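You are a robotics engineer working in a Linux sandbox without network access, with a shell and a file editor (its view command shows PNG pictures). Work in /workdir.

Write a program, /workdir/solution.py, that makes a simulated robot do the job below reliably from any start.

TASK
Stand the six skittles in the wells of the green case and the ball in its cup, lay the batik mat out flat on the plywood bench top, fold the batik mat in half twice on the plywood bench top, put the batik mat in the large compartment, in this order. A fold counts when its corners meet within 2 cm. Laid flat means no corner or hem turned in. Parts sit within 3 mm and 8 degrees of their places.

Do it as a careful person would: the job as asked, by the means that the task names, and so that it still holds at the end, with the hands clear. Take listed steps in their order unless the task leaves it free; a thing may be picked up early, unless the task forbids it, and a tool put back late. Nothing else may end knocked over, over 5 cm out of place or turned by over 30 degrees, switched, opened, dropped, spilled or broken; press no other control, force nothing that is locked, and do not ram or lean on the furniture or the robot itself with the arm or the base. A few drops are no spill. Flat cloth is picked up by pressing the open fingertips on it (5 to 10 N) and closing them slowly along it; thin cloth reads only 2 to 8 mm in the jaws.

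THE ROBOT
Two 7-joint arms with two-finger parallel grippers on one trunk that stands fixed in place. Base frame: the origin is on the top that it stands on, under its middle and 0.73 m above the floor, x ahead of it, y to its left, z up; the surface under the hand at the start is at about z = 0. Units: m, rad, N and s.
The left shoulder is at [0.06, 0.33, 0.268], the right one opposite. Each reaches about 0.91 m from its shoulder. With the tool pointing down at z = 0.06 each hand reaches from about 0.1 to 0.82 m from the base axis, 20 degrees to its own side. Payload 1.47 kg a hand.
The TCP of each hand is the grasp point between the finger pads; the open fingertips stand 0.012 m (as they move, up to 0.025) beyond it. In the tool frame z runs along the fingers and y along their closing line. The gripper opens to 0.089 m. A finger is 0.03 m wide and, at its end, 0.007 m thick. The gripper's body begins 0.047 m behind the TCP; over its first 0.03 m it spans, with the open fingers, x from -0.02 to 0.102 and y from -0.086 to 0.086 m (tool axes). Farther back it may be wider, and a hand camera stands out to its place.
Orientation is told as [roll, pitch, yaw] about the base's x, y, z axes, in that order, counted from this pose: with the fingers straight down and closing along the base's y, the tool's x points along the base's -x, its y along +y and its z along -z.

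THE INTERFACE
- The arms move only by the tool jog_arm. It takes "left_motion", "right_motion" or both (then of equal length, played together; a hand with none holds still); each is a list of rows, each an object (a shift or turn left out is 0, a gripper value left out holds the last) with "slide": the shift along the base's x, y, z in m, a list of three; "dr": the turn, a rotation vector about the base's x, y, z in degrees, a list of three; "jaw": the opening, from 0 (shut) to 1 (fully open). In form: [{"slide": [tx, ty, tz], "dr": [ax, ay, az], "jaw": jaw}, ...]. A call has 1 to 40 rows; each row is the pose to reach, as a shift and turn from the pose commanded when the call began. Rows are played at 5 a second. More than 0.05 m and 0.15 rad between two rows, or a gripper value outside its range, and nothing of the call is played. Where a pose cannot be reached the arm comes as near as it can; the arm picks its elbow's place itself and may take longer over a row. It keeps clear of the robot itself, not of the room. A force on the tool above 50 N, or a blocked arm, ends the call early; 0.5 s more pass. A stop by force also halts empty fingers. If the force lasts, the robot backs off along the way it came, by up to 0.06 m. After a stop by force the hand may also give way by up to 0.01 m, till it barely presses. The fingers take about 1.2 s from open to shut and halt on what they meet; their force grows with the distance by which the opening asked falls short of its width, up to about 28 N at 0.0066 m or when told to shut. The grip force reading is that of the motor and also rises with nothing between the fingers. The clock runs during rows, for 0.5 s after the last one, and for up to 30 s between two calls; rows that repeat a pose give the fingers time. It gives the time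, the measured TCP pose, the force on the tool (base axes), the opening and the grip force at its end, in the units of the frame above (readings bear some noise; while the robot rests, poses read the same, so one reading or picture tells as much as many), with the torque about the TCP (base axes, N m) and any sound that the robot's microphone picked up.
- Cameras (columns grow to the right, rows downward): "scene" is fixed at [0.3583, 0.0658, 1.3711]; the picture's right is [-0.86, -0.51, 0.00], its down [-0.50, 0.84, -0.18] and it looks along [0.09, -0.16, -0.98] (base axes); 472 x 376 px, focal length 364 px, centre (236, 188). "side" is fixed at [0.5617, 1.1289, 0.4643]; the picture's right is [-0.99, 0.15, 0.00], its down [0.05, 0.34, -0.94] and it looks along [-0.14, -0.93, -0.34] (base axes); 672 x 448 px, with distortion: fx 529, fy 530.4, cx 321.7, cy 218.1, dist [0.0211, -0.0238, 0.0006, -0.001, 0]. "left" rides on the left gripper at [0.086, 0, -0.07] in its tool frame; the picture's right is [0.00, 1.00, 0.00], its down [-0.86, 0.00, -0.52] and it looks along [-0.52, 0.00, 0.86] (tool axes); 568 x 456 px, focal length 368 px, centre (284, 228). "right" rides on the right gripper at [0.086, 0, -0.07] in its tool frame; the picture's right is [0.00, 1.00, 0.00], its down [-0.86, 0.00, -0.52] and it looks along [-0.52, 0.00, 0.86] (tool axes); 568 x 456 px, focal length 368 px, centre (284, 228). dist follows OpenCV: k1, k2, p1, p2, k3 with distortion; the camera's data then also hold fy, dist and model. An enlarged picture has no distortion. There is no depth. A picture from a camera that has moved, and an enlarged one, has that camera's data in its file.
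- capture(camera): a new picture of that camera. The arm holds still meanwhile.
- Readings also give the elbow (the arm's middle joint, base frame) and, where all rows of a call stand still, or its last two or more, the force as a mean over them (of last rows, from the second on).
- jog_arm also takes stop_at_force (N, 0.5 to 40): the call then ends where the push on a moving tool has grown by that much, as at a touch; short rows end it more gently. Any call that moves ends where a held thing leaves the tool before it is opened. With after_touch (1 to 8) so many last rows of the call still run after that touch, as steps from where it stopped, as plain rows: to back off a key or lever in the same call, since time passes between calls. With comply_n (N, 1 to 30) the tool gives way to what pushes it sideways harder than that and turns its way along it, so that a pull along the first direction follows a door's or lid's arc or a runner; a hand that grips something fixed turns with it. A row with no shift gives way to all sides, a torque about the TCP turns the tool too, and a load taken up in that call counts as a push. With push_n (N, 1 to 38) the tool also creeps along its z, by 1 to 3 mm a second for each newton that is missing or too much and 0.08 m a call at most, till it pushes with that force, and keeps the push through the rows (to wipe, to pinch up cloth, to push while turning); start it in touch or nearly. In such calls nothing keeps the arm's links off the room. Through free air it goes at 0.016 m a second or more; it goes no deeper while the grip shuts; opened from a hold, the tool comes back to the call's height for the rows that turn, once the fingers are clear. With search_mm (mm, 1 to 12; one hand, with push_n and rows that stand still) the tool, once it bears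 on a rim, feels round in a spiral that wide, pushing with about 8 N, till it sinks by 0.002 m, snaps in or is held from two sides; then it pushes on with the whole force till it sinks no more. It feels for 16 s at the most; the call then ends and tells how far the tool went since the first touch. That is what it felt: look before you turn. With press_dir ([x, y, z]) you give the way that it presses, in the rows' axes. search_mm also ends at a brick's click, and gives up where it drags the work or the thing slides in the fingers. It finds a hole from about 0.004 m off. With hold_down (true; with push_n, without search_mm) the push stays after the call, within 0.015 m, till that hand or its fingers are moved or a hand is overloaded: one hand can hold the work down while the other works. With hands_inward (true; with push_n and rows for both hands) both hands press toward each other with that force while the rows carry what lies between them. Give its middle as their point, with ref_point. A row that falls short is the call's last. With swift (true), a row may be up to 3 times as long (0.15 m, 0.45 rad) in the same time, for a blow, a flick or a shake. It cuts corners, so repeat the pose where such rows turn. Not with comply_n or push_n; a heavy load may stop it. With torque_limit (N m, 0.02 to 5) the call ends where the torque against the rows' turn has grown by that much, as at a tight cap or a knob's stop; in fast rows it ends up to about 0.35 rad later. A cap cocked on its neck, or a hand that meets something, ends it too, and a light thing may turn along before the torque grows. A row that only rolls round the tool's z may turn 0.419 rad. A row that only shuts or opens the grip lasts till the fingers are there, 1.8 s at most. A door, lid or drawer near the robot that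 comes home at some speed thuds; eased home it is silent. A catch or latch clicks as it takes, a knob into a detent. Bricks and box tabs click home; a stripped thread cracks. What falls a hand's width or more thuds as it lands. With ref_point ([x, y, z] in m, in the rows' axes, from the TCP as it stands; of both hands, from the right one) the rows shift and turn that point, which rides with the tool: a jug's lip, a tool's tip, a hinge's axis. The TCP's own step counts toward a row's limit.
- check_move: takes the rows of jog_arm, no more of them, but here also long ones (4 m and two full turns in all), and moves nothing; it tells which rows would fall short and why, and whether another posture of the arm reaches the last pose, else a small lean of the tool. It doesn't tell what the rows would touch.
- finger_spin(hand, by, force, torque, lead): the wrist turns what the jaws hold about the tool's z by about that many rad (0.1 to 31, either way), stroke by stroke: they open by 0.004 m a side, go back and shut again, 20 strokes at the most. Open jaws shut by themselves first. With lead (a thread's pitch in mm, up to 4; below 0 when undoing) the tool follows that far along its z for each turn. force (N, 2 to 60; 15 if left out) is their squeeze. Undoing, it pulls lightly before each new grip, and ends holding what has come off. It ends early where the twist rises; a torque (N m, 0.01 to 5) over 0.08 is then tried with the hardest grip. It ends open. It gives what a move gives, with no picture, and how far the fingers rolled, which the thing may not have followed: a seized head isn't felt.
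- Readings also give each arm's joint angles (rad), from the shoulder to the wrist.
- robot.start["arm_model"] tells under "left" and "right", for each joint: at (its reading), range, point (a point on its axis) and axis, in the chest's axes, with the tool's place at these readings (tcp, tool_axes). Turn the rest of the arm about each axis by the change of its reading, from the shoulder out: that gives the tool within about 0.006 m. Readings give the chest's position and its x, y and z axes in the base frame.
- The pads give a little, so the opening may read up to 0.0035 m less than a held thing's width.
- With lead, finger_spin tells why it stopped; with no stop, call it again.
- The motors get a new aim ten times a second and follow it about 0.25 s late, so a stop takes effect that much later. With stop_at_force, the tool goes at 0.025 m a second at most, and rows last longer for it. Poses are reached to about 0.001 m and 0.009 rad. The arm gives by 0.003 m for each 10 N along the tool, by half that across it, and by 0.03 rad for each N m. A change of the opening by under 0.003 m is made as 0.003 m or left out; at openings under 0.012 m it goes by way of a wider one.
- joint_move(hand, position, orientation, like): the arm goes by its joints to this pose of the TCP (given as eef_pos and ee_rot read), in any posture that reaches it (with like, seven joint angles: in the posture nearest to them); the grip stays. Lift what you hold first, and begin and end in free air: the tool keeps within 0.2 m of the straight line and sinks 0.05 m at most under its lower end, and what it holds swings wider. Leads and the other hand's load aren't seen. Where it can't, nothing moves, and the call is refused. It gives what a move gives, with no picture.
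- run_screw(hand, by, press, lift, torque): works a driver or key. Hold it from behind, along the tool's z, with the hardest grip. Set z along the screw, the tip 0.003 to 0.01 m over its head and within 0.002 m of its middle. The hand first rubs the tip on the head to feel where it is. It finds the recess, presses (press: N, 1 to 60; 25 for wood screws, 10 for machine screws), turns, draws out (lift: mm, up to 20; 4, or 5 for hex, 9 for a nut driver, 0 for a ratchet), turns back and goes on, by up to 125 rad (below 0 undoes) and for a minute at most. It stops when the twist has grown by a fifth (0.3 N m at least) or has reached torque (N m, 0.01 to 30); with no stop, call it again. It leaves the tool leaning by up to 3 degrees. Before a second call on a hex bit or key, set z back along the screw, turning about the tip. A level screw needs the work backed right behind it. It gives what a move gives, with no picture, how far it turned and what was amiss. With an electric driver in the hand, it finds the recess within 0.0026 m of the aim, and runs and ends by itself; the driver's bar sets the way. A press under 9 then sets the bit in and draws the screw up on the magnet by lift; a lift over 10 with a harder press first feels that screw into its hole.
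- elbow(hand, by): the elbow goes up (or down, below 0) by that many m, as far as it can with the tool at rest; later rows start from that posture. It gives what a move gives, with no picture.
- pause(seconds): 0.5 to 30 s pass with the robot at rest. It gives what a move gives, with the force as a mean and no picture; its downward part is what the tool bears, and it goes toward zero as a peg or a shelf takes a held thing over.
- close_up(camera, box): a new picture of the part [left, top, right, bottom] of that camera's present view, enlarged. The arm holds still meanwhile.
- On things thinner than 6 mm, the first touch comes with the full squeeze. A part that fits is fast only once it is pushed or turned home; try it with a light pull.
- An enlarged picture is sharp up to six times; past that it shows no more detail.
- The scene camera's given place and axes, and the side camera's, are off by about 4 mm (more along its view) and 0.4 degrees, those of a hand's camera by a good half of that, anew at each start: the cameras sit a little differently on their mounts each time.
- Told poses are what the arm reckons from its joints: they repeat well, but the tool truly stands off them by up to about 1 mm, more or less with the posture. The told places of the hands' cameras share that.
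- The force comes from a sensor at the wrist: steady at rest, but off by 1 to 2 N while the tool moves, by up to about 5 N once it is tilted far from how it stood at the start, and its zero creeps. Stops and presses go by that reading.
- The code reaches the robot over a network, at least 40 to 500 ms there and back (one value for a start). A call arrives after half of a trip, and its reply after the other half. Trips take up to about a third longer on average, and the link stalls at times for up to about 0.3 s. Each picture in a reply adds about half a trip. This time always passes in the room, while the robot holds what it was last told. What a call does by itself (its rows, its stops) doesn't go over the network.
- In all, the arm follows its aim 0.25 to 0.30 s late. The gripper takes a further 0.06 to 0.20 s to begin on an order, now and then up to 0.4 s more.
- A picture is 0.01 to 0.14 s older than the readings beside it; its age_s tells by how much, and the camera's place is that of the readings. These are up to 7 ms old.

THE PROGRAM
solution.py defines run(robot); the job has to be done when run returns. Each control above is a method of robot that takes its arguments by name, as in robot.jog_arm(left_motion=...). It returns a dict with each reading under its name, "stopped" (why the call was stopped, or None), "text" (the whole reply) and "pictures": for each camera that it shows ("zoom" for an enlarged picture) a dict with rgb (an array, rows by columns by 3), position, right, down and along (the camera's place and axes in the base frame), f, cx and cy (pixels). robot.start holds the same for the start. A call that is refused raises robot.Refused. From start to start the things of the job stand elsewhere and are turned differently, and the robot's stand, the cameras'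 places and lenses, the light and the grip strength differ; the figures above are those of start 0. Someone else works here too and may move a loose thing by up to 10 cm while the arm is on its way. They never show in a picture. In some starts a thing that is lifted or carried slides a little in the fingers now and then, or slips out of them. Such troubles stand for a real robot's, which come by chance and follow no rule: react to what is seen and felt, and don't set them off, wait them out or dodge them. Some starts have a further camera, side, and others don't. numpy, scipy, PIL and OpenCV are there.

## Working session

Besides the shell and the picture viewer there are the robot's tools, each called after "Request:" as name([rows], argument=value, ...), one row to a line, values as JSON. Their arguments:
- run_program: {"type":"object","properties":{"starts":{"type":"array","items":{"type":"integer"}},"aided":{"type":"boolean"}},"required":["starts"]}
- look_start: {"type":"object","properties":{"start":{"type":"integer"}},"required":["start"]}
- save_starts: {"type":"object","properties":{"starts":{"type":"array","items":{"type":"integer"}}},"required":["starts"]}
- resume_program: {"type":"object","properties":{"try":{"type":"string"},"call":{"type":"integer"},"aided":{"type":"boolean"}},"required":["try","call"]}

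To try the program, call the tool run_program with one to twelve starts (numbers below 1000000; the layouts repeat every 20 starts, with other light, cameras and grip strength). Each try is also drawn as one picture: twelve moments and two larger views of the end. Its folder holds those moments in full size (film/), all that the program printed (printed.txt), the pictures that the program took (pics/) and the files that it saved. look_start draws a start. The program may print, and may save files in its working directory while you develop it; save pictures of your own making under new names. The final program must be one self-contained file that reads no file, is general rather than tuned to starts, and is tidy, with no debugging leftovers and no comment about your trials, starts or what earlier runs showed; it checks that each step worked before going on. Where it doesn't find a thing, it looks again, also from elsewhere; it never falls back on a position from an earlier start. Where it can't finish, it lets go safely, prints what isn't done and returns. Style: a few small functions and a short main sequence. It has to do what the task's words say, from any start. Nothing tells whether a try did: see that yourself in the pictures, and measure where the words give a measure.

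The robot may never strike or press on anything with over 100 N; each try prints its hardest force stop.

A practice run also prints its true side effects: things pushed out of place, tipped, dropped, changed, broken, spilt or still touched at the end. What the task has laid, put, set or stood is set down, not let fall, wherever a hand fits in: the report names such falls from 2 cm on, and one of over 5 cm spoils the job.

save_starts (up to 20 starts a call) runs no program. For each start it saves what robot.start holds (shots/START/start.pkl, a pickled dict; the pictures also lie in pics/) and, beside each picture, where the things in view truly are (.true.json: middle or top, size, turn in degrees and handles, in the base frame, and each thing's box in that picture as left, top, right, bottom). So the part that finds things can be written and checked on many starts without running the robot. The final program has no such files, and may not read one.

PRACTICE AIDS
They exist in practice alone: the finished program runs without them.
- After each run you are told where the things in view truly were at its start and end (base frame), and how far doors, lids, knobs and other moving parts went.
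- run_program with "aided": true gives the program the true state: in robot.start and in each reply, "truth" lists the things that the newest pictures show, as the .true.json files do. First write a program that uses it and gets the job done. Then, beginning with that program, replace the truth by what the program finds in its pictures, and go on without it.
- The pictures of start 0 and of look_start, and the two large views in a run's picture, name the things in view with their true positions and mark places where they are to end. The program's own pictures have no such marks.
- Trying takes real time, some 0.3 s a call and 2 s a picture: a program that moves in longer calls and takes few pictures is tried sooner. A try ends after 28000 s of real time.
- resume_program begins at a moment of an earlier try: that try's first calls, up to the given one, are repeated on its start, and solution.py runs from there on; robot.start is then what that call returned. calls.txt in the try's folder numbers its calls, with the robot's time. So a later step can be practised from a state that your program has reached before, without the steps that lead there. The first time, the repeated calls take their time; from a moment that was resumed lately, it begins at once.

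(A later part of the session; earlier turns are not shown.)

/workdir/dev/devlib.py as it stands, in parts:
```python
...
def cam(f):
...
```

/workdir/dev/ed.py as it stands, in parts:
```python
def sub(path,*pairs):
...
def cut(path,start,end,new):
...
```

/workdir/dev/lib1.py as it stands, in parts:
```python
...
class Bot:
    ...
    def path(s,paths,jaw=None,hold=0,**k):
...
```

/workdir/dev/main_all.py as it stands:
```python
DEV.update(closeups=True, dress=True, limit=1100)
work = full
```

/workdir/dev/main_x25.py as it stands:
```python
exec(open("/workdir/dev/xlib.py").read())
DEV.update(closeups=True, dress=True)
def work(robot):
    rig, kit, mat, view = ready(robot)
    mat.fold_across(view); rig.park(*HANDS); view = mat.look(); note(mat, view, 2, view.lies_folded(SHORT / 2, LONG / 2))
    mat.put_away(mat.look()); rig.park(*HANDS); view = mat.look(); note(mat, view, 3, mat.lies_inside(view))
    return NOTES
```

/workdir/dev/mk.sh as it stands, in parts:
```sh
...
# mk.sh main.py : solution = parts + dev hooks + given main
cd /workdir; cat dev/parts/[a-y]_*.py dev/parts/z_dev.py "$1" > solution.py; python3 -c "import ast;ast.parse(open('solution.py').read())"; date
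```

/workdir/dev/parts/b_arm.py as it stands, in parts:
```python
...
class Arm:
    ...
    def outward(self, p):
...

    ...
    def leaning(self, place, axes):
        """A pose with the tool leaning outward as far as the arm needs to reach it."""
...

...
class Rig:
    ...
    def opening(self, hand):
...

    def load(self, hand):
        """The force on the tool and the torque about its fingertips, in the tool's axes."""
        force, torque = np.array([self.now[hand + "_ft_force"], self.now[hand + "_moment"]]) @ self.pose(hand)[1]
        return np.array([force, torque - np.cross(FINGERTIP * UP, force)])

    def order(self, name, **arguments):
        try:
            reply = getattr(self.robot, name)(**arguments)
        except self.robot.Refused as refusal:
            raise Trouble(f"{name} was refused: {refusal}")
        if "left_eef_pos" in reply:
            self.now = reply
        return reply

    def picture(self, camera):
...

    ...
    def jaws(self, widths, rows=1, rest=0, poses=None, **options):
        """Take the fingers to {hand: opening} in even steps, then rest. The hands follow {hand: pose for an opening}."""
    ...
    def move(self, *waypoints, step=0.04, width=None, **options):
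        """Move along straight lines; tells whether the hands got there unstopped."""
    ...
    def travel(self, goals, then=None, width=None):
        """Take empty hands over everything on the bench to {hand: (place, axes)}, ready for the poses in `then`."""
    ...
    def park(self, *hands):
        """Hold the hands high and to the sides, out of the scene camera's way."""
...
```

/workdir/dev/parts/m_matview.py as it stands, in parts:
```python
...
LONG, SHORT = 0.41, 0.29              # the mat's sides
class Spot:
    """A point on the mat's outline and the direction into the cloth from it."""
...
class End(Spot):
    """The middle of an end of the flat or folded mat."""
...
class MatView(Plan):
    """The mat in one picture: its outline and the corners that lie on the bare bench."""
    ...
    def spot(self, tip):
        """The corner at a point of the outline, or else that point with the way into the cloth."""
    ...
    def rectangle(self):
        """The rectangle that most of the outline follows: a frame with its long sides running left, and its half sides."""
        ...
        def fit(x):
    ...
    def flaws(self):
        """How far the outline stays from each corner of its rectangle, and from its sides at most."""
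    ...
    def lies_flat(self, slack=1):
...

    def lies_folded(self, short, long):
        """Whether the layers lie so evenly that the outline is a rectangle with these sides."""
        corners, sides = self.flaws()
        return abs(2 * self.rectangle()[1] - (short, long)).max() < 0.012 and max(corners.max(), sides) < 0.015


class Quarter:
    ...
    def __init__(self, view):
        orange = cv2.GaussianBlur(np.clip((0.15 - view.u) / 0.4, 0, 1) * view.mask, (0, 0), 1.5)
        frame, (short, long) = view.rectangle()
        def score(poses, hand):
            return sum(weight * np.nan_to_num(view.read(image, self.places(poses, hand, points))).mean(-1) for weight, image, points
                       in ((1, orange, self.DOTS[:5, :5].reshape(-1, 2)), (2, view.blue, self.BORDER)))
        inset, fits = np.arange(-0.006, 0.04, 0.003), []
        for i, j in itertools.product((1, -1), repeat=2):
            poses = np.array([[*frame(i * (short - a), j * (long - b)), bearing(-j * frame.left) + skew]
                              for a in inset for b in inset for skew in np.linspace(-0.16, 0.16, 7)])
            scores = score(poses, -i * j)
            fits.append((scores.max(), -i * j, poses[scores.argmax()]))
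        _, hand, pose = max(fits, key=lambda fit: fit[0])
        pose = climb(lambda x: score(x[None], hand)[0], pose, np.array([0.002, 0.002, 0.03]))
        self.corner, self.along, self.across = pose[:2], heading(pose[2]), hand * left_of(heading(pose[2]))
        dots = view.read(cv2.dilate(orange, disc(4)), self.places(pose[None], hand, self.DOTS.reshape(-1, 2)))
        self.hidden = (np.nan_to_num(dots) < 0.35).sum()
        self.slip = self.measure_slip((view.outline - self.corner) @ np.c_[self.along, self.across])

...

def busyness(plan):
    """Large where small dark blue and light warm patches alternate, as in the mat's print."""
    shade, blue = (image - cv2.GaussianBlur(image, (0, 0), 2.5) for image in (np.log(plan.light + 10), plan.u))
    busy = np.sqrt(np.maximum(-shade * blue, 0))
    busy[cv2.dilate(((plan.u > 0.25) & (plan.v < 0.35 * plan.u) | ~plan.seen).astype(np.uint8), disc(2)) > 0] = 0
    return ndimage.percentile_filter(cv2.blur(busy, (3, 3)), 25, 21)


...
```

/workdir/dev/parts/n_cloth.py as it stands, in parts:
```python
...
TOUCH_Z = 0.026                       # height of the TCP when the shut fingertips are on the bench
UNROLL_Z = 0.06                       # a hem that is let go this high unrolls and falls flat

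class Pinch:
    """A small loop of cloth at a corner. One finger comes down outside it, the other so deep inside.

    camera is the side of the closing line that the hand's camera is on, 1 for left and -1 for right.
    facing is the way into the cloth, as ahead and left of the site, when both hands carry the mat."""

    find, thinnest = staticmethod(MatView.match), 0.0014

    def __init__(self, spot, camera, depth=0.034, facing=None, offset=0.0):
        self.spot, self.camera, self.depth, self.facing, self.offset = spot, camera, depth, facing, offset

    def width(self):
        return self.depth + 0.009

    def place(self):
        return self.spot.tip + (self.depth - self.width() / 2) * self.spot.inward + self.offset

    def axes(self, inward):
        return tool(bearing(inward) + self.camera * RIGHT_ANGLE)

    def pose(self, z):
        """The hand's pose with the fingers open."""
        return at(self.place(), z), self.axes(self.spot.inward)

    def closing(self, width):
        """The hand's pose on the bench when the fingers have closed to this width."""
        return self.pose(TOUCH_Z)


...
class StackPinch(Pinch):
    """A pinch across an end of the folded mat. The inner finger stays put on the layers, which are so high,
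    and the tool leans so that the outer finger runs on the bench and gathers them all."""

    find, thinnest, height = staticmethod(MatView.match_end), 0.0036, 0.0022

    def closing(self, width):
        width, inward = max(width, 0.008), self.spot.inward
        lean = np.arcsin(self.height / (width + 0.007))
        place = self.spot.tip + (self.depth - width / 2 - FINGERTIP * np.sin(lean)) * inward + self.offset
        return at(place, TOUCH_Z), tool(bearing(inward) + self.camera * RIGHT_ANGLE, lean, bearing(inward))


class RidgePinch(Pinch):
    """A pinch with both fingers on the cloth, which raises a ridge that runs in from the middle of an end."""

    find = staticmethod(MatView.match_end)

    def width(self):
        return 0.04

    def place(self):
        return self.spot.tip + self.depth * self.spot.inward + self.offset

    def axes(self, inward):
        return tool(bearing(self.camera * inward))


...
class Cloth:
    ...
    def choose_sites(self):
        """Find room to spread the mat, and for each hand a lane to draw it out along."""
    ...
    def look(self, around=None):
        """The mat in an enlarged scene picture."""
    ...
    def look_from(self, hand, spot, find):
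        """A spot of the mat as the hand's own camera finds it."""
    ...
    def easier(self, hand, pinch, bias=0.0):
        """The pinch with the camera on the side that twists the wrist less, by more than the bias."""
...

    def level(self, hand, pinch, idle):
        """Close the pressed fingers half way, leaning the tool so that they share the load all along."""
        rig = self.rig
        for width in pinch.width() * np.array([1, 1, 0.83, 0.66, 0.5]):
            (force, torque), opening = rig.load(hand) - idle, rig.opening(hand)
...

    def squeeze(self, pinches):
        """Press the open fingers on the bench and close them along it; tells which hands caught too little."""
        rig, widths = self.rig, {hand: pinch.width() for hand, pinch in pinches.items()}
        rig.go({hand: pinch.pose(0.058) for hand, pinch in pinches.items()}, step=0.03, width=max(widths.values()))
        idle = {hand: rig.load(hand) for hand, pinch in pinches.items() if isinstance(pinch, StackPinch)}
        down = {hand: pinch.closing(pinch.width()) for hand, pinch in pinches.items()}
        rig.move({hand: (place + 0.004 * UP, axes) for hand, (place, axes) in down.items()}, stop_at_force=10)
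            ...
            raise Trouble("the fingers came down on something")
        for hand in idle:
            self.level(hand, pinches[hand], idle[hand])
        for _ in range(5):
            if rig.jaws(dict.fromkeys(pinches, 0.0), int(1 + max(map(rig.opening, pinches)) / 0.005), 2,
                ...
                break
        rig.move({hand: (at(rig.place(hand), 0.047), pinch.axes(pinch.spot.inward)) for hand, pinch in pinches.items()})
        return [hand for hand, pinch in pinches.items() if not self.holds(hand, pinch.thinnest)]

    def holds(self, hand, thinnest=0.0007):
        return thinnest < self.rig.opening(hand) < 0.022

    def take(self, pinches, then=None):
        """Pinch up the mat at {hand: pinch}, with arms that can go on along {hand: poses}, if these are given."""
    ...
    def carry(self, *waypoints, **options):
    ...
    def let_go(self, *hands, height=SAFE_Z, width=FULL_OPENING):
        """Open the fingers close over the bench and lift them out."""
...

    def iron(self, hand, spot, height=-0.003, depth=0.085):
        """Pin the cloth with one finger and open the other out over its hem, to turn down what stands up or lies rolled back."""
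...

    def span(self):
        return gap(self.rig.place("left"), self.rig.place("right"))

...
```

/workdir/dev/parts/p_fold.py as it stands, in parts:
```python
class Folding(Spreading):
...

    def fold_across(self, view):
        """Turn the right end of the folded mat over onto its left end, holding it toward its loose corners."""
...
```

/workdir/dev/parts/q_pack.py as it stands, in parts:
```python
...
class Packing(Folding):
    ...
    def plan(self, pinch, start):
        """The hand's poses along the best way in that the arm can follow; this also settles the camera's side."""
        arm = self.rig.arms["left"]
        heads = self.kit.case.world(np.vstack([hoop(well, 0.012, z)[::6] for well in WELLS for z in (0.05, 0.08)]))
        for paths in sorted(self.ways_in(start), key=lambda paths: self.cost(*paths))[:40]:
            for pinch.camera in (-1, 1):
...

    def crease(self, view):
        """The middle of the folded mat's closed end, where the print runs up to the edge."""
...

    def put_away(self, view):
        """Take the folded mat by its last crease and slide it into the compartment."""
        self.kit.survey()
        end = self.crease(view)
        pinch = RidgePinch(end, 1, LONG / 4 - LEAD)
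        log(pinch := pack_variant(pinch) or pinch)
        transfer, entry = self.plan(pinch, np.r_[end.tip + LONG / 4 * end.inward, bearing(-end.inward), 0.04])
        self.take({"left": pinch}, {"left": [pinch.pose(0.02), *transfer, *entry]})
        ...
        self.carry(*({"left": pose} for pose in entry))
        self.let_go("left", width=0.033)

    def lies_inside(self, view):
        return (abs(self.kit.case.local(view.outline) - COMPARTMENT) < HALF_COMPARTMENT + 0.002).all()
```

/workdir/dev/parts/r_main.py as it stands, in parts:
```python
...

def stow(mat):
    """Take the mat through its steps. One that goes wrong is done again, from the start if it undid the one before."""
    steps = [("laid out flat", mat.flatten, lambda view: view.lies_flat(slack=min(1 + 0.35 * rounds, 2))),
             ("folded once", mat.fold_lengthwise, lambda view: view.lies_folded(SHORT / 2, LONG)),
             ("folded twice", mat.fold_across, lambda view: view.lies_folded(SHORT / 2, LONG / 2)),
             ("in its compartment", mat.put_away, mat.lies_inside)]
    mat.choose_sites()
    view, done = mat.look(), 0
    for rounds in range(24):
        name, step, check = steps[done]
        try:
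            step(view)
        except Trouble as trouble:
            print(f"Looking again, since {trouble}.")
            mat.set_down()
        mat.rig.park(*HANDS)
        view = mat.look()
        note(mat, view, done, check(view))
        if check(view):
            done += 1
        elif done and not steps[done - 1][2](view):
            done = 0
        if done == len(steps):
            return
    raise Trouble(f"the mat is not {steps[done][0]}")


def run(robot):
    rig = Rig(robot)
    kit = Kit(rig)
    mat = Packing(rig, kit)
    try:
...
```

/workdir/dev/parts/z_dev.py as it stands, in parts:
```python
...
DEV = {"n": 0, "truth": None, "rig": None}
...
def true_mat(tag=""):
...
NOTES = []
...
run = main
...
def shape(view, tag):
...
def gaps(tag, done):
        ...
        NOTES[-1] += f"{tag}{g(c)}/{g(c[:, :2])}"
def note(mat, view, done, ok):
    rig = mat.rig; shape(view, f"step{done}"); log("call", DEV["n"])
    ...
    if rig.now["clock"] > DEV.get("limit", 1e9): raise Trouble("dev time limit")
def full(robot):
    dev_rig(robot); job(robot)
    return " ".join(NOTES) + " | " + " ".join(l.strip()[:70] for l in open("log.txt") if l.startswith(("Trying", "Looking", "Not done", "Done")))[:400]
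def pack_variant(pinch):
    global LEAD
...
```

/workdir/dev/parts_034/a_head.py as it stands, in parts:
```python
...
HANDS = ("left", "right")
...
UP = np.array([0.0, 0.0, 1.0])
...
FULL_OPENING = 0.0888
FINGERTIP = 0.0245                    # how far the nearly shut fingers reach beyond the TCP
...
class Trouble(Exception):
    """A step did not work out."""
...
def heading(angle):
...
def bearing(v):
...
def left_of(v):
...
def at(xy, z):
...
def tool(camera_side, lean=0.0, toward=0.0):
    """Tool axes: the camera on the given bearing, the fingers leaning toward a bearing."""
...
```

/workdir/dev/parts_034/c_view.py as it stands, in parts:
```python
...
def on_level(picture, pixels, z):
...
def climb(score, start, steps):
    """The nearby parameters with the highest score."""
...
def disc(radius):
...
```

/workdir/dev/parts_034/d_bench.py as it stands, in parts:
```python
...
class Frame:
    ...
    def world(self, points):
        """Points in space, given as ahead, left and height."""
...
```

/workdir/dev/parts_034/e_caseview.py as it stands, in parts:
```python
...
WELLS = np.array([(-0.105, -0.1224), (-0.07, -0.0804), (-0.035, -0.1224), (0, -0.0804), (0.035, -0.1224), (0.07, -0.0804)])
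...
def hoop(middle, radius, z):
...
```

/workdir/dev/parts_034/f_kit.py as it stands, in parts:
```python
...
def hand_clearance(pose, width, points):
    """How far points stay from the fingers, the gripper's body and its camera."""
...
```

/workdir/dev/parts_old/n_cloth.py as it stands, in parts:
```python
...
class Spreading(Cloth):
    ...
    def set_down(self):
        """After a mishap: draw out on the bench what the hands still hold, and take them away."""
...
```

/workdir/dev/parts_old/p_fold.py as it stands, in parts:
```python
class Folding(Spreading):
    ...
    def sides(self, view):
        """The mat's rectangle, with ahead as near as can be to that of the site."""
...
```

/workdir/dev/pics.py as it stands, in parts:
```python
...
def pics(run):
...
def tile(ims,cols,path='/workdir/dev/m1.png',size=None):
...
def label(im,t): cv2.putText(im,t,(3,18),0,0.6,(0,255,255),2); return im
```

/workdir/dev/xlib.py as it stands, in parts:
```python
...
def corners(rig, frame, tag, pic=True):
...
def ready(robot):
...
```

View /workdir/dev/m1.png

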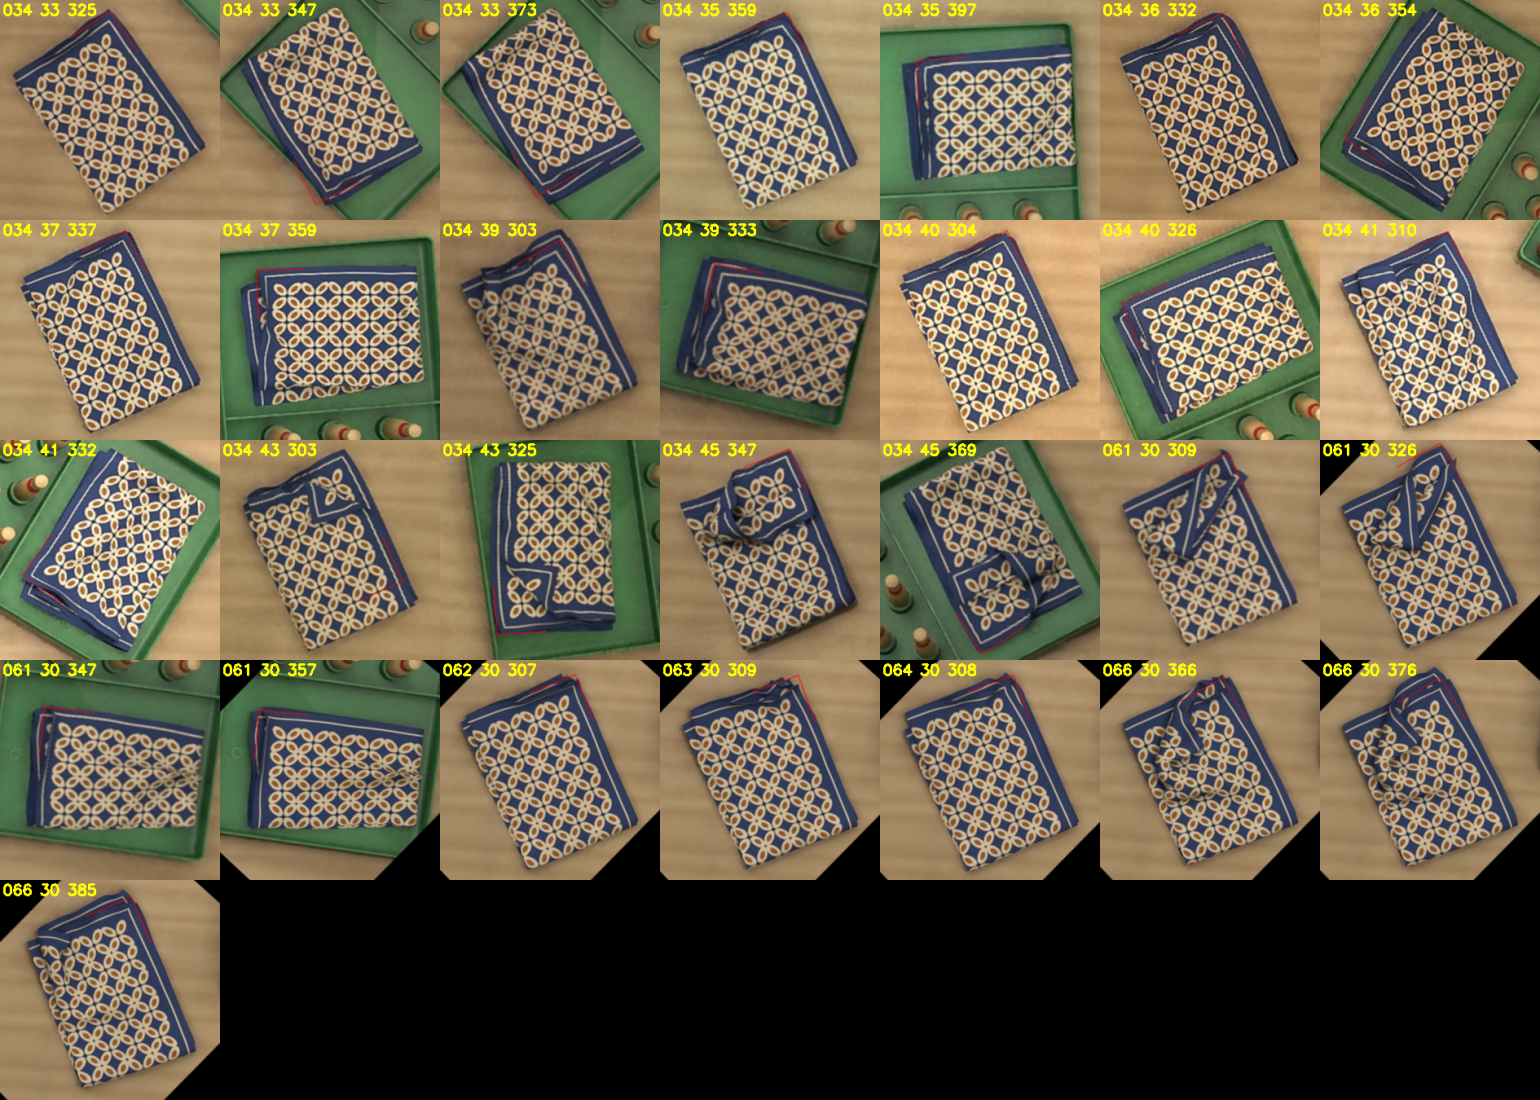

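```bash
cd /workdir/dev; cat parts/f_kit.py | sed -n 1,234p
```

```text
# ---------------------------------------------------------------- the skittles and the ball

HAND_CAMERA, CAMERA_VIEW = np.array([0.086, 0, -0.07]), np.array([-0.517, 0, 0.856])


def hand_clearance(pose, width, points):
    """How far points stay from the fingers, the gripper's body and its camera."""
    local = (points - pose[0]) @ pose[1]
    local[:, 1] = abs(local[:, 1])
    boxes = np.array([[(-0.015, width / 2, -1), (0.015, width / 2 + 0.007, FINGERTIP)],
                      [(-0.013, width / 2, -1), (0.013, width / 2 + 0.017, FINGERTIP - 0.012)],
                      [(-0.013, 0, -1), (0.013, 0.062, -0.022)],
                      [(-0.022, 0, -1), (0.022, 0.06, -0.046)],
                      [(-0.04, 0, -1), (0.04, 0.06, -0.075)],
                      [(0.065, 0, -1), (0.102, 0.03, -0.046)]])
    boxes[2:, 0, 1] = -1
    return np.maximum(boxes[:, None, 0] - local, local - boxes[:, None, 1]).max(2).min()


def distance_to_path(point, a, b):
    return gap(point, a + np.clip((point - a) @ (b - a) / max((b - a) @ (b - a), 1e-9), 0, 1) * (b - a))


class Kit:
    """Standing the skittles in their wells and the ball in its cup, with the left hand."""

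    def __init__(self, rig):
        self.rig, self.arm = rig, rig.arms["left"]
        self.case, self.skittles, self.ball = None, [], None
        self.calibrated, self.load, self.in_hand = False, None, None

    def survey(self):
        """Find the case, and the parts in its frame, with the scene camera."""
        rig = self.rig
        rig.park(*HANDS)
        for _ in range(3):
            rough = CaseView(rig.picture("scene")).rough_case()
            view = rough and CaseView(rig.close_up(rough.origin, 0.22))
            rough = view and view.rough_case()
            case = rough and view.fit_case([rough.moved((0, 0, k * RIGHT_ANGLE)) for k in range(4)])
            if case:
                skittles, ball = view.find_skittles(case), view.find_ball()
                self.case, self.skittles = case, [case.local(foot) for foot in skittles]
                self.ball = None if ball is None else case.local(ball)
                log("survey", case.origin, np.degrees(bearing(case.ahead)), view.quality, np.round(self.skittles, 4).tolist(), self.ball)
                true_parts(self)
                return
        raise Trouble("the case is not to be seen")

    def unmoved(self):
        """Whether the scene camera still sees the case where it was."""
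        case = CaseView(self.rig.close_up(self.case.origin, 0.22)).fit_case([self.case], 0)
        log("unmoved", case and (case.origin - self.case.origin) * 1000)
        return case is not None and gap(case.origin, self.case.origin) < 0.01

    def look(self):
        """A picture from the hand, which also tells where exactly the case stands."""
        view = CaseView(self.rig.picture("left"))
        case = view.fit_case([self.case], 0 if self.calibrated else 4)
        log("look", view.quality, case and ((case.origin - self.case.origin) * 1000, np.degrees(wrap(bearing(case.ahead) - bearing(self.case.ahead)))))
        if case is None:
            raise Trouble("the case is no longer where it was")
        self.case = case
        return view

    def calibrate(self):
        """Look at the wells from three sides, to learn how the hand's and the scene camera truly sit."""
        rig, rough, views = self.rig, self.case, []
        target = at(self.case(0, -0.06), RIM_Z)
        for side in (-1.6, 0.0, 1.6):
            axes = tool(self.arm.outward(target) + side, 0.25, self.arm.outward(target))
            for _ in range(3):
                place, axes = self.arm.leaning(target - axes @ (HAND_CAMERA + 0.24 * CAMERA_VIEW), axes)
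            rig.travel({"left": (place, axes)})
            views.append(self.look())
        self.case, error = calibrate(views, self.case)
        rig.errors["left"] = rig.errors["left"] + error
        scene_axes = np.array([rig.scene[axis] for axis in ("right", "down", "along")])
        rig.errors["scene"] = scene_axes @ at(self.case.origin - rough.origin, 0)
        self.calibrated = True
        log("calibrated", self.case.origin, np.degrees(bearing(self.case.ahead)), rig.errors["left"] * 1000, rig.errors["scene"] * 1000)

    def free_wells(self):
        return [well for well in WELLS if all(gap(well, skittle) > 0.009 for skittle in self.skittles)]

    def loose_skittles(self):
        return [skittle for skittle in self.skittles if all(gap(well, skittle) > 0.009 for well in WELLS)]

    def ball_in_cup(self):
        return self.ball is not None and gap(self.ball, CUP) < 0.008

    def route(self, foot, target):
        """The way for a part, in the case's frame, and the height its foot needs on it."""
        entry = np.array([target[0], DIVIDER + 0.02])
        others = [s for s in self.skittles + [self.ball] if s is not None and gap(s, foot) > 0.006]
        room = min((distance_to_path(s, *leg) for s in others for leg in ((foot, entry), (entry, target))), default=1)
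        return ([entry, target], RIM_Z + 0.012) if room > 0.031 else ([target], 0.095)

    def ball_grip(self, foot, skittles):
        """The tool's axes that leave most room round the ball at this foot, and that room."""
        floor = np.vstack([hoop(foot, radius, FLOOR_Z) for radius in np.arange(0.01, 0.045, 0.004)])
        walls = np.vstack([WALLS + at((x, y), z) for x in (-0.0015, 0.0015) for y in (-0.0015, 0.0015) for z in (0.001, -0.008)])
        things = self.case.world(np.vstack([floor, walls, *(SKITTLE.skin(0.003)[::5] + at(s, FLOOR_Z) for s in skittles)]))
        centre = at(self.case(*foot), FLOOR_Z + BALL_RADIUS + 0.005 * (gap(foot, CUP) < 0.005))
        choices = []
        for side in np.radians(np.arange(-140, 141, 7)):
            axes = self.arm.leaning(centre + 0.04 * UP, tool(self.arm.outward(centre) + side))[1]
            choices.append((min(hand_clearance((centre - axes @ BALL.in_hand, axes), 0.037, things), 0.006) - 3e-4 * abs(side), axes))
        return max(choices, key=lambda choice: choice[0])[::-1]

    def pose(self, shape, foot, z, axes):
        """The hand's pose when the part in it has its foot at a place in the case's frame."""
        return {"left": (at(self.case(*foot), z + shape.grip) - axes @ self.in_hand, axes)}

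    def foot(self, shape):
        """Where the foot of the part in the hand is now."""
        place, axes = self.rig.pose("left")
        return place + axes @ self.in_hand - shape.grip * UP

    def learn_foot(self, shape, foot):
        self.in_hand = self.in_hand + (foot - self.foot(shape)) @ self.rig.pose("left")[1]

    def holds(self, shape):
        width = 2 * np.interp(shape.grip, shape.heights, shape.radii)
        return width - 0.008 < self.rig.opening("left") < width + 0.004

    def pick(self, shape, foot, axes):
        """Take the part that stands at foot, as the hand's camera finds it."""
        rig, self.in_hand = self.rig, shape.in_hand
        rig.travel(self.pose(shape, foot, 0.115 - shape.grip, axes), {"left": [self.pose(shape, foot, FLOOR_Z, axes)["left"]]}, 0.07)
        seen, score = self.look().fit_part(shape, at(self.case(*foot), FLOOR_Z))
        log("pick", (self.case.local(seen[:2]) - foot) * 1000, score, seen)
        if score < 0.6 or gap(seen[:2], self.case(*foot)) > 0.012:
            raise Trouble("a part is no longer where it was")
        foot = self.case.local(seen[:2])
        rig.go(self.pose(shape, foot, 0.03, axes), step=0.01, width=0.037 if shape is BALL else 0.034)
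        if not rig.move(self.pose(shape, foot, FLOOR_Z, axes), stop_at_force=6):
            raise Trouble("the fingers met something beside a part")
        rig.jaws({"left": 0.0}, rows=5, rest=2)
        if not self.holds(shape):
            raise Trouble("a part was not caught")
        self.load = shape, foot, axes
        self.learn_foot(shape, seen)
        log("in hand", self.in_hand * 1000)
        return foot

    def carry(self, shape, *waypoints):
        self.rig.go(*waypoints, step=0.025)
        if not self.holds(shape):
            raise Trouble("a part slipped out of the fingers")

    def release(self):
        rig, self.load = self.rig, None
        width = rig.opening("left")
        rig.jaws({"left": max(width + 0.006, 0.028)}, rest=1)
        rig.move({"left": (rig.place("left") + 0.04 * UP, None)}, step=0.02)

    def put_back(self):
        """After a mishap: set a part that is still held down where it was taken, and let go."""
        rig = self.rig
        if self.load and self.holds(self.load[0]):
            shape, foot, axes = self.load
            rig.rise(["left"], SAFE_Z)
            if not self.unmoved():
                self.survey()
            rig.travel(self.pose(shape, foot, FLOOR_Z + 0.012, axes))
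            rig.move(self.pose(shape, foot, FLOOR_Z - 0.001, axes), stop_at_force=4)
        if rig.place("left")[2] < SAFE_Z:
            self.release()

    def seat(self, shape, target, rest_z, axes):
        """Lower the held part into its place, aiming by the hand's camera, and let go."""
        rig = self.rig
        for attempt in range(5):
            self.carry(shape, self.pose(shape, target, RIM_Z + 0.004, axes))
            seen, score = self.look().fit_part(shape, self.foot(shape), 0.0015)
            log("held", (seen - self.foot(shape)) * 1000, "tool", (seen - self.foot(shape)) @ axes * 1000, round(score, 2), "lean", round(np.degrees(np.arccos(-axes[2, 2]))))
            true_parts(self, self.foot(shape))
            if score > 0.35:
                self.learn_foot(shape, seen)
            self.carry(shape, self.pose(shape, target, WELL_Z + 0.004, axes))
            rig.move(self.pose(shape, target, rest_z - 0.001, axes), step=0.002, stop_at_force=4)
            log("short by", (self.foot(shape) - at(self.case(*target), rest_z)) * 1000)
            if self.foot(shape)[2] < rest_z + 0.008:
                return self.release()
            self.learn_foot(shape, at(self.foot(shape), WELL_Z - 0.001))
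        raise Trouble("a part would not go into its place")

    def stand_skittle(self, well):
        foot = min(self.loose_skittles(), key=lambda s: (self.route(s, well)[1], gap(s, (0.13, 0.05))))
        stops, z = self.route(foot, well)
        far = at(max(self.case(*foot), self.case(*well), key=self.arm.radius), z + SKITTLE.grip)
        axes = self.arm.leaning(far, tool(self.arm.outward(far)))[1]
        foot = self.pick(SKITTLE, foot, axes)
        self.carry(SKITTLE, *(self.pose(SKITTLE, stop, z, axes) for stop in (foot, *stops)))
        self.seat(SKITTLE, well, FLOOR_Z, axes)

    def cup_ball(self):
        (first, a), (last, b) = (self.ball_grip(foot, self.skittles) for foot in (self.ball, CUP))
        log("ball room", a, b)
        foot = self.pick(BALL, self.ball, first)
        self.carry(BALL, self.pose(BALL, foot, 0.09, first), self.pose(BALL, CUP, 0.09, last))
        self.seat(BALL, CUP, 0.008, last)

    def step(self):
        """Put one more part in its place; the ball goes last, unless the next skittle would bar its cup."""
        if len(self.skittles) < len(WELLS) or self.ball is None:
            raise Trouble("a part is missing")
        wells = self.free_wells()
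        if not self.ball_in_cup():
            if not wells or self.ball_grip(CUP, self.skittles + wells[:1])[1] < self.ball_grip(CUP, [])[1] - 0.001:
                return self.cup_ball()
        self.stand_skittle(wells[0])

    def done(self):
        return not self.free_wells() and self.ball_in_cup()

    def fill(self):
        """Put the parts in their places one by one, looking at the case after each."""
        for _ in range(18):
            try:
                self.survey()
                if self.done():
                    return
                if not self.calibrated:
                    self.calibrate()
                    self.survey()
                self.step()
            except Trouble as trouble:
                print(f"Trying again, since {trouble}.")
                self.put_back()
        raise Trouble("the skittles and the ball would not all go into their places")
```

```bash
cd /workdir/dev; python3 - <<'E'
exec(open('/workdir/dev/ed.py').read())
cut('parts/m_matview.py','    def lies_folded(self','def busyness(plan):','''    def lies_folded(self, length, slack=1):
        """Whether the mat lies folded to half its width and this length, with its corners on one another."""
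        if max(*abs(2 * self.rectangle()[1] - (SHORT / 2, length)), self.flaws()[1]) > 0.02 * slack:
            return False
        tops = [TopLayer(self, [1]), TopLayer(self, [-1])] if length == LONG else [TopLayer(self)]
        return all(top.hidden < 3 * slack and np.hypot(*top.slip) < 0.018 * slack for top in tops)


class TopLayer:
    """The top layer of the folded mat, found by its print at a loose corner on one of the given ends.

    Its points are told from that corner: along the side and across the end. hidden counts the dots of the print
    that are not where they belong, and slip is how far the corner lies inside those below it."""

    DOTS = np.array([[(0.0275 + 0.0169 * i, 0.0245 + 0.0161 * j) for j in range(7)] for i in range(5)])
    BORDER = np.array([point for t in np.linspace(0.02, 0.1, 15) for point in ((t, 0.013), (0.015, t))])

    def __init__(self, view, ends=(1, -1)):
        orange = cv2.GaussianBlur(np.clip((0.15 - view.u) / 0.4, 0, 1) * view.mask, (0, 0), 1.5)
        def read(image, points, poses, mirror):
            along, points = heading(poses[:, 2]).T[:, None], points.reshape(-1, 2)
            places = poses[:, None, :2] + points[:, :1] * along + points[:, 1:] * along[..., ::-1] * (-mirror, mirror)
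            return np.nan_to_num(view.read(image, places))
        def score(*fit):
            return read(orange, self.DOTS[:, :5], *fit).mean(1) + 2 * read(view.blue, self.BORDER, *fit).mean(1)
        (frame, (short, long)), insets, fits = view.rectangle(), np.arange(-0.006, 0.04, 0.003), []
        for side, end in itertools.product((1, -1), ends):
            poses = np.array([[*frame(side * (short - a), end * (long - b)), bearing(-end * frame.left) + skew]
                              for a in insets for b in insets for skew in np.linspace(-0.16, 0.16, 7)])
            scores = score(poses, -side * end)
            fits.append((scores.max(), poses[scores.argmax()], -side * end))
        _, pose, mirror = max(fits, key=lambda fit: fit[0])
        pose = climb(lambda x: score(x[None], mirror)[0], pose, np.array([0.002, 0.002, 0.03]))
        self.corner, self.axes = pose[:2], np.array([heading(pose[2]), mirror * left_of(heading(pose[2]))])
        self.hidden = (read(cv2.dilate(orange, disc(4)), self.DOTS, pose[None], mirror) < 0.35).sum()
        along, across = self.axes @ (view.outline - self.corner).T
        lengths, widths = along[abs(across - 0.01) < 0.03], across[abs(along - 0.04) < 0.025]
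        short, overhang = -lengths.min(initial=0), 2 * (lengths.max(initial=0) - LONG / 2) * (len(ends) == 2)
        self.slip = np.array([short if short > 0.006 or overhang <= 0 else -overhang,
                              -widths.min(initial=0) - max(widths.max(initial=0) - SHORT / 2, 0)])
        log("top", self.hidden, (1000 * self.slip).round())


''')
sub('parts/n_cloth.py',
("find, thinnest = staticmethod(MatView.match), 0.0014","find, thickness = staticmethod(MatView.match), (0.0014, 0.022)"),
("""    find, thinnest, height = staticmethod(MatView.match_end), 0.0036, 0.0022
""","""    find, thickness, height = staticmethod(MatView.match_end), (0.0027, 0.0075), 0.002
"""),
("lean = np.arcsin(self.height / (width + 0.007))","lean = np.clip(self.height / (width + 0.007), -0.06, 0.06)"),
("FINGERTIP * np.sin(lean)) * inward + self.offset","FINGERTIP * lean) * inward + self.offset"),
("        idle = {hand: rig.load(hand) for hand, pinch in pinches.items() if isinstance(pinch, StackPinch)}\n",""),
("""        for hand in idle:
            self.level(hand, pinches[hand], idle[hand])
""",""),
("not self.holds(hand, pinch.thinnest)]","not self.holds(hand, *pinch.thickness)]"),
("""    def holds(self, hand, thinnest=0.0007):
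        return thinnest < self.rig.opening(hand) < 0.022""","""    def holds(self, hand, thinnest=0.0007, thickest=0.022):
        return thinnest < self.rig.opening(hand) < thickest"""),
("tells which hands caught too little.","tells which hands didn't get a proper hold."),
("class RidgePinch(Pinch):",'''class Ironing(StackPinch):
    """The reverse of that pinch: the inner finger pins the layers while the outer one opens out just over them."""

    height = -0.002


class RidgePinch(Pinch):'''),
)
cut('parts/n_cloth.py','    def level(self','    def squeeze(','')
cut('parts/n_cloth.py','    def iron(self','    def span(self)','')
cut('parts/b_arm.py','    def load(self, hand)','    def order(self','')
cut('parts/p_fold.py','    def fold_across(self',None,'''    def lift_end(self, pinch, ahead):
        """Pinch up an end of the folded mat, again and again till no layer stays behind on the bench."""
        rig = self.rig
        for _ in range(4):
            self.take({"right": pinch})
            end, start = pinch.spot, rig.place("right")[:2]
            self.carry({"right": (at(start + 0.07 * end.inward, 0.11), None)}, step=0.025)
            view = MatView(rig.picture("right"), end.tip, 0.19)
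            bared = [end.tip + a * end.inward + b * ahead for a in (0.005, 0.01, 0.015, 0.02) for b in np.arange(-0.02, 0.06, 0.01)]
            log("behind", view.outline is not None and np.nan_to_num(view.read(view.mask, bared)).mean()); true_mat("lifted")
            if view.outline is None or np.nan_to_num(view.read(view.mask, bared)).mean() < 0.15:
                return
            self.carry({"right": (at(start - 0.005 * end.inward, 0.047), None)}, step=0.025)
            self.let_go("right")
            pinch.depth += 0.002
        raise Trouble("the lower layer would not come along")

    def iron(self, hand, spot, depth):
        """Turn down a hem that stands up or lies rolled back."""
        rig, pinch = self.rig, self.easier(hand, Ironing(spot, 1, depth))
        place, axes = pinch.closing(0.012)
        rig.travel({hand: (at(place, 0.06), axes)}, {hand: [pinch.closing(width) for width in (0.012, FULL_OPENING)]}, 0.012)
        rig.move({hand: (place + 0.004 * UP, axes)}, stop_at_force=10)
        rig.jaws({hand: 0.012}, rest=4, push_n=7)
        rig.jaws({hand: FULL_OPENING}, 20, 2, {hand: pinch.closing}, push_n=7)
        rig.move({hand: (at(rig.place(hand), 0.06), None)})

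    def stroke(self, hand, place, shift):
        """Draw the upper layers along by a light touch of the shut fingertips."""
        rig, arm = self.rig, self.rig.arms[hand]
        poses = [arm.leaning(at(place, 0.1), tool(arm.outward(place) + side)) for side in (0, -0.8, 0.8, -1.6, 1.6)]
        poses = [(at(place, 0.003) - FINGERTIP * axes[:, 2], axes) for _, axes in poses]
        place, axes = max(poses, key=lambda pose: min(hand_clearance(pose, 0, self.kit.tops()), 0.025))
        rig.travel({hand: (at(place, 0.06), axes)}, {hand: [(place, axes)]}, 0.0)
        rig.move({hand: (place, axes)}, stop_at_force=2)
        rig.jaws({hand: 0.0}, rest=4, push_n=TOUCH_N, hold_down=True)
        rig.move({hand: (rig.place(hand) + at(shift, 0), None)}, step=0.003, push_n=TOUCH_N)
        rig.move({hand: (at(rig.place(hand), 0.06), None)})

    def top_layer(self):
        self.rig.park(*HANDS)
        return TopLayer(self.look())

    def align(self, hand, aim):
        """Stroke the top layer till its corner lies on those below, with the slip that is aimed at."""
        for _ in range(3):
            top = self.top_layer()
            mark("a", top)
            error = top.slip - aim
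            shift = np.clip(error, -0.003, 0.003) - error
            if top.hidden > 6 or not 0.004 < np.hypot(*shift) < 0.045:
                return
            self.stroke(hand, top.corner + (0.055, 0.04) @ top.axes, shift @ top.axes)

    def fold_across(self, view):
        """Turn the right end of the folded mat over onto its left end, holding it toward its loose corners."""
        frame, (short, long) = self.sides(view)
        pinch = StackPinch(End(frame(0, -long), frame.left, short), -1, 0.036, offset=0.02 * frame.ahead)
        self.lift_end(pinch, frame.ahead)
        end = End(pinch.spot.tip + 2 * long * frame.left, -frame.left, short)
        def short_of(*stations):
            place = end.tip + (pinch.depth + 0.011) * end.inward + pinch.offset + 0.002 * frame.ahead
            return ({"right": (at(place + distance * end.inward, z), None)} for distance, z in stations)
        self.carry(*short_of((0.17, 0.17), (0.1, 0.16)), step=0.025)
        end = self.look_from("right", end, MatView.match_end)
        self.carry(*short_of((0.035, 0.115), (0, 0.075)), step=0.02)
        self.let_go("right")
        top = self.top_layer()
        mark("r", top)
        lanes = [(-0.045, 0.115), (0.05, 0.115), (-0.045, 0.085)] if top.hidden > 2 else []
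        for side, depth in [*lanes, (0.05, 0.085)]:
            self.iron("right", Spot(end.tip + side * frame.ahead, end.inward), depth)
        self.align("right", (0, 0.002))
''')
sub('parts/n_cloth.py',("UNROLL_Z = 0.06 ","TOUCH_N = 3                           # a touch that drags the upper layers and not the lower ones\nUNROLL_Z = 0.06 "))
sub('parts/f_kit.py',("    def free_wells(self):",'''    def tops(self):
        """Points round the skittles as they stand in their wells."""
        return self.case.world(np.vstack([hoop(well, 0.012, z)[::6] for well in WELLS for z in (0.05, 0.08)]))

    def free_wells(self):'''))
cut('parts/q_pack.py','    def crease(self','    def put_away(','')
sub('parts/q_pack.py',
("""        arm = self.rig.arms["left"]
        heads = self.kit.case.world(np.vstack([hoop(well, 0.012, z)[::6] for well in WELLS for z in (0.05, 0.08)]))
""","""        arm, heads = self.rig.arms["left"], self.kit.tops()
"""),
("""        end = self.crease(view)
""","""        frame, (short, long) = view.rectangle()
        way = np.sign(TopLayer(view).axes[0] @ frame.left)
        end = End(frame(0, way * long), -way * frame.left, short)
"""),
("        log(pinch := pack_variant(pinch) or pinch)\n",""),
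("""        self.let_go("left", width=0.033)
""","""        self.let_go("left", width=0.033)
        self.align("left", (0.003, 0))
"""))
cut('parts/r_main.py','def stow(mat)','def run(robot)','''def stow(mat):
    """Take the mat through its steps. One that goes wrong is done again, from the start if it undid the one before."""
    steps = [("laid out flat", mat.flatten, lambda view: view.lies_flat(min(1 + 0.35 * misses, 2))),
             ("folded once", mat.fold_lengthwise, lambda view: view.lies_folded(LONG)),
             ("folded twice", mat.fold_across, lambda view: view.lies_folded(LONG / 2)),
             ("in its compartment", mat.put_away, lambda view: mat.lies_inside(view) and view.lies_folded(LONG / 2, 1.15))]
    mat.choose_sites()
    view, done, misses = mat.look(), 0, 0
    for _ in range(30):
        _, step, check = steps[done]
        try:
            step(view)
        except Trouble as trouble:
            print(f"Looking again, since {trouble}.")
            mat.set_down()
        mat.rig.park(*HANDS)
        view = mat.look()
        note(mat, view, done, check(view))
        if check(view):
            done, misses = done + 1, 0
        elif done and (misses == 2 or not steps[done - 1][2](view)):
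            done, misses = 0, 0
        else:
            misses += 1
        if done == len(steps):
            return
    raise Trouble(f"the mat is not {steps[done][0]}")


''')
cut('parts/z_dev.py','def note(mat','def full(robot)','''def mark(tag, top):
    NOTES.append(f"[{tag}{top.hidden}:{top.slip[0]*1000:.0f},{top.slip[1]*1000:.0f}"); gaps("=", 2); NOTES[-1] += "]"
    c = true_mat()
    if c is not None: log("MARK", tag, top.hidden, (1000 * top.slip).round(), [(np.r_[top.axes @ (p[:2] - top.corner), p[2]] * 1000).round().astype(int).tolist() for p in c])
def note(mat, view, done, ok):
    rig = mat.rig; shape(view, f"step{done}"); log("call", DEV["n"])
    NOTES.append("SFGP"[done] + ("" if ok else "!")); gaps("", done)
    if rig.now["clock"] > DEV.get("limit", 1e9): raise Trouble("dev time limit")
''')
cut('parts/z_dev.py','def pack_variant',None,'')
open('/workdir/dev/main_all.py','w').write('DEV.update(limit=1100)\nwork = full\n')
open('/workdir/dev/main_x25.py','w').write('''exec(open("/workdir/dev/xlib.py").read())
def work(robot):
    rig, kit, mat, view = ready(robot); log(view.lies_folded(LONG))
    mat.fold_across(view); rig.park(*HANDS); view = mat.look(); note(mat, view, 2, view.lies_folded(LONG / 2))
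    mat.put_away(view); rig.park(*HANDS); view = mat.look(); note(mat, view, 3, mat.lies_inside(view) and view.lies_folded(LONG / 2, 1.15))
    return " ".join(NOTES) + "\\n" + "".join(l for l in open("log.txt") if "MARK" in l or "behind" in l)
''')
E
cat > t22.py <<'E'
from pics import *
import re
def log(*a): print('   ',*a)
for d in sorted(glob.glob(f'/workdir/runs/034_*')):
    for f,L in pics(d):
        t=[l for l in L if 'step1 sides' in l]
        if t:
            pic=cam(f); v=MatView(pic,on_level(pic,(236,188),0)); print(d[-2:],v.lies_folded(LONG),t[0][t[0].index('true'):])
E
python3 t22.py; cd ..; dev/mk.sh dev/main_x25.py
```

```text
   top 0 [-0.  1.]
   top 0 [2. 2.]
33 True true [[67, 203, 13], [69, -202, 7], [67, -205, 6], [63, 201, 2]] gaps [  3  12 404 406 406 408]
   top 0 [1. 1.]
   top 0 [ 3. -0.]
35 True true [[71, -198, 8], [62, 204, 9], [65, 211, 1], [65, -204, 2]] gaps [ 10  11 402 408 408 414]
   top 0 [ 4. -0.]
   top 0 [2. 1.]
36 True true [[71, 201, 1], [62, -200, 12], [69, -210, 3], [66, 209, 1]] gaps [  9  15 401 409 411 419]
   top 0 [1. 2.]
   top 0 [6. 2.]
37 True true [[66, 208, 2], [67, -202, 2], [64, -213, 4], [65, 204, 1]] gaps [  4  11 406 410 417 421]
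   top 0 [3. 2.]
   top 0 [2. 2.]
39 True true [[71, 206, 1], [70, -203, 2], [67, -205, 2], [66, 211, 1]] gaps [  4   7 409 411 414 416]
   top 0 [-0.  0.]
   top 0 [6. 2.]
40 True true [[67, 208, 3], [65, -197, 3], [66, -209, 3], [67, 209, 1]] gaps [  2  13 405 405 417 418]
   top 0 [2. 2.]
   top 0 [7. 2.]
41 True true [[68, 211, 2], [71, -200, 2], [64, -208, 9], [67, 203, 1]] gaps [  7  13 404 411 412 419]
   top 0 [7. 2.]
   top 0 [0. 2.]
43 True true [[58, -208, 2], [64, 198, 10], [62, 213, 1], [55, -206, 1]] gaps [  4  17 405 406 419 420]
   top 0 [4. 0.]
   top 0 [1. 1.]
45 True true [[67, 210, 1], [64, -206, 1], [69, -210, 12], [68, 199, 7]] gaps [ 13  13 405 409 416 421]
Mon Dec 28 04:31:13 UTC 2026
```

Request:
resume_program(try="027_start30", call=235, aided=true)

```text
start 30: the program ran to its end; ended at 617 s after 115 calls; force stops 0; side effects: none; picture: runs/068_start30/film.png
truly, at the start (base frame, m): green game case middle [0.667, 0.127, 0.012], turned 172.0 degrees; red ball middle [0.556, 0.092, 0.02], turned 172.0 degrees; wooden skittle middle [0.755, 0.11, 0.041], turned 172.0 degrees; wooden skittle middle [0.687, 0.114, 0.041], turned 172.0 degrees; wooden skittle middle [0.621, 0.128, 0.041], turned 172.0 degrees; wooden skittle middle [0.738, 0.021, 0.041], turned 172.0 degrees; wooden skittle middle [0.672, 0.036, 0.041], turned 172.0 degrees; wooden skittle middle [0.604, 0.04, 0.041], turned 172.0 degrees; batik mat middle [0.438, 0.165, 0.021], its own corners [[0.494, 0.091, 0.001], [0.332, 0.145, 0.001], [0.384, 0.111, 0.019], [0.538, 0.197, 0.001]], 22% lying open; plywood bench top top [0.546, -0.058, 0.0], turned -180.0 degrees; large compartment top [0.66, 0.079, 0.004], turned 172.0 degrees
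truly, at the end (base frame, m): green game case middle [0.667, 0.127, 0.012], turned 172.0 degrees; red ball middle [0.577, 0.258, 0.024], turned -177.0 degrees; wooden skittle middle [0.787, 0.234, 0.041], turned 172.0 degrees; wooden skittle middle [0.748, 0.197, 0.041], turned 172.0 degrees; wooden skittle middle [0.678, 0.206, 0.041], turned 172.0 degrees; wooden skittle middle [0.609, 0.216, 0.041], turned 172.0 degrees; wooden skittle middle [0.649, 0.253, 0.041], turned 172.0 degrees; wooden skittle middle [0.718, 0.243, 0.041], turned 172.0 degrees; batik mat middle [0.669, 0.068, 0.008], its own corners [[0.564, 0.134, 0.016], [0.569, 0.123, 0.005], [0.573, 0.127, 0.006], [0.553, 0.122, 0.012]], 26% lying open; plywood bench top top [0.546, -0.058, 0.0], turned -180.0 degrees; large compartment top [0.66, 0.079, 0.004], turned 172.0 degrees
[r9:38,2=21/16] [a0:5,1=18/17] G18/17 [a6:24,4=43/43] [a4:13,-9=24/24] [a4:11,-2=20/20] P21/21
   behind 0.0
   MARK r 9 [38.  2.] [[-24, 3, 19], [-31, 12, 2], [-26, 6, 2], [-37, 13, 18]]
   MARK a 0 [5. 1.] [[4, 2, 13], [6, 11, 1], [13, 4, 2], [-5, 5, 4]]
   MARK a 6 [24.  4.] [[1, -11, 15], [-19, 16, 5], [-16, 13, 6], [-29, 18, 15]]
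   MARK a 4 [13. -9.] [[-2, -3, 15], [-3, 15, 5], [0, 12, 6], [-17, 15, 13]]
   MARK a 4 [11. -2.] [[-2, -4, 17], [2, 7, 5], [6, 4, 6], [-13, 7, 11]]
```

```bash
cd /workdir; R=runs/068_start30; grep -E "MAT staged|plan|take left" $R/log.txt | cut -c1-170;  python3 - <<'E'
import sys; sys.path.insert(0,'/workdir/dev')
from pics import *
P=[f for f,L in pics('/workdir/runs/068_start30') if any('MARK' in l or 'step3' in l or 'staged' in l for l in L)]
ims=[]
for f in P:
    im=cv2.imread(f); ims.append(label(cv2.resize(im[70:306,100:372],None,fx=1.8,fy=1.8,interpolation=cv2.INTER_CUBIC),f[-12:-9]))
tile(ims,3)
E
```

```text
   plan -1 0.47 [ 0.397  0.095 -0.137  0.04 ] [-66.584  -7.865  -7.865] 11 16
   take left [ 0.408 -0.081] -> [ 0.404 -0.08 ] 113 0.0 False
   MAT staged [[0.31, 0.148, 0.013], [0.312, 0.138, 0.001], [0.318, 0.144, 0.002], [0.301, 0.143, 0.006]] open 0.24 top 0.039 {}
```

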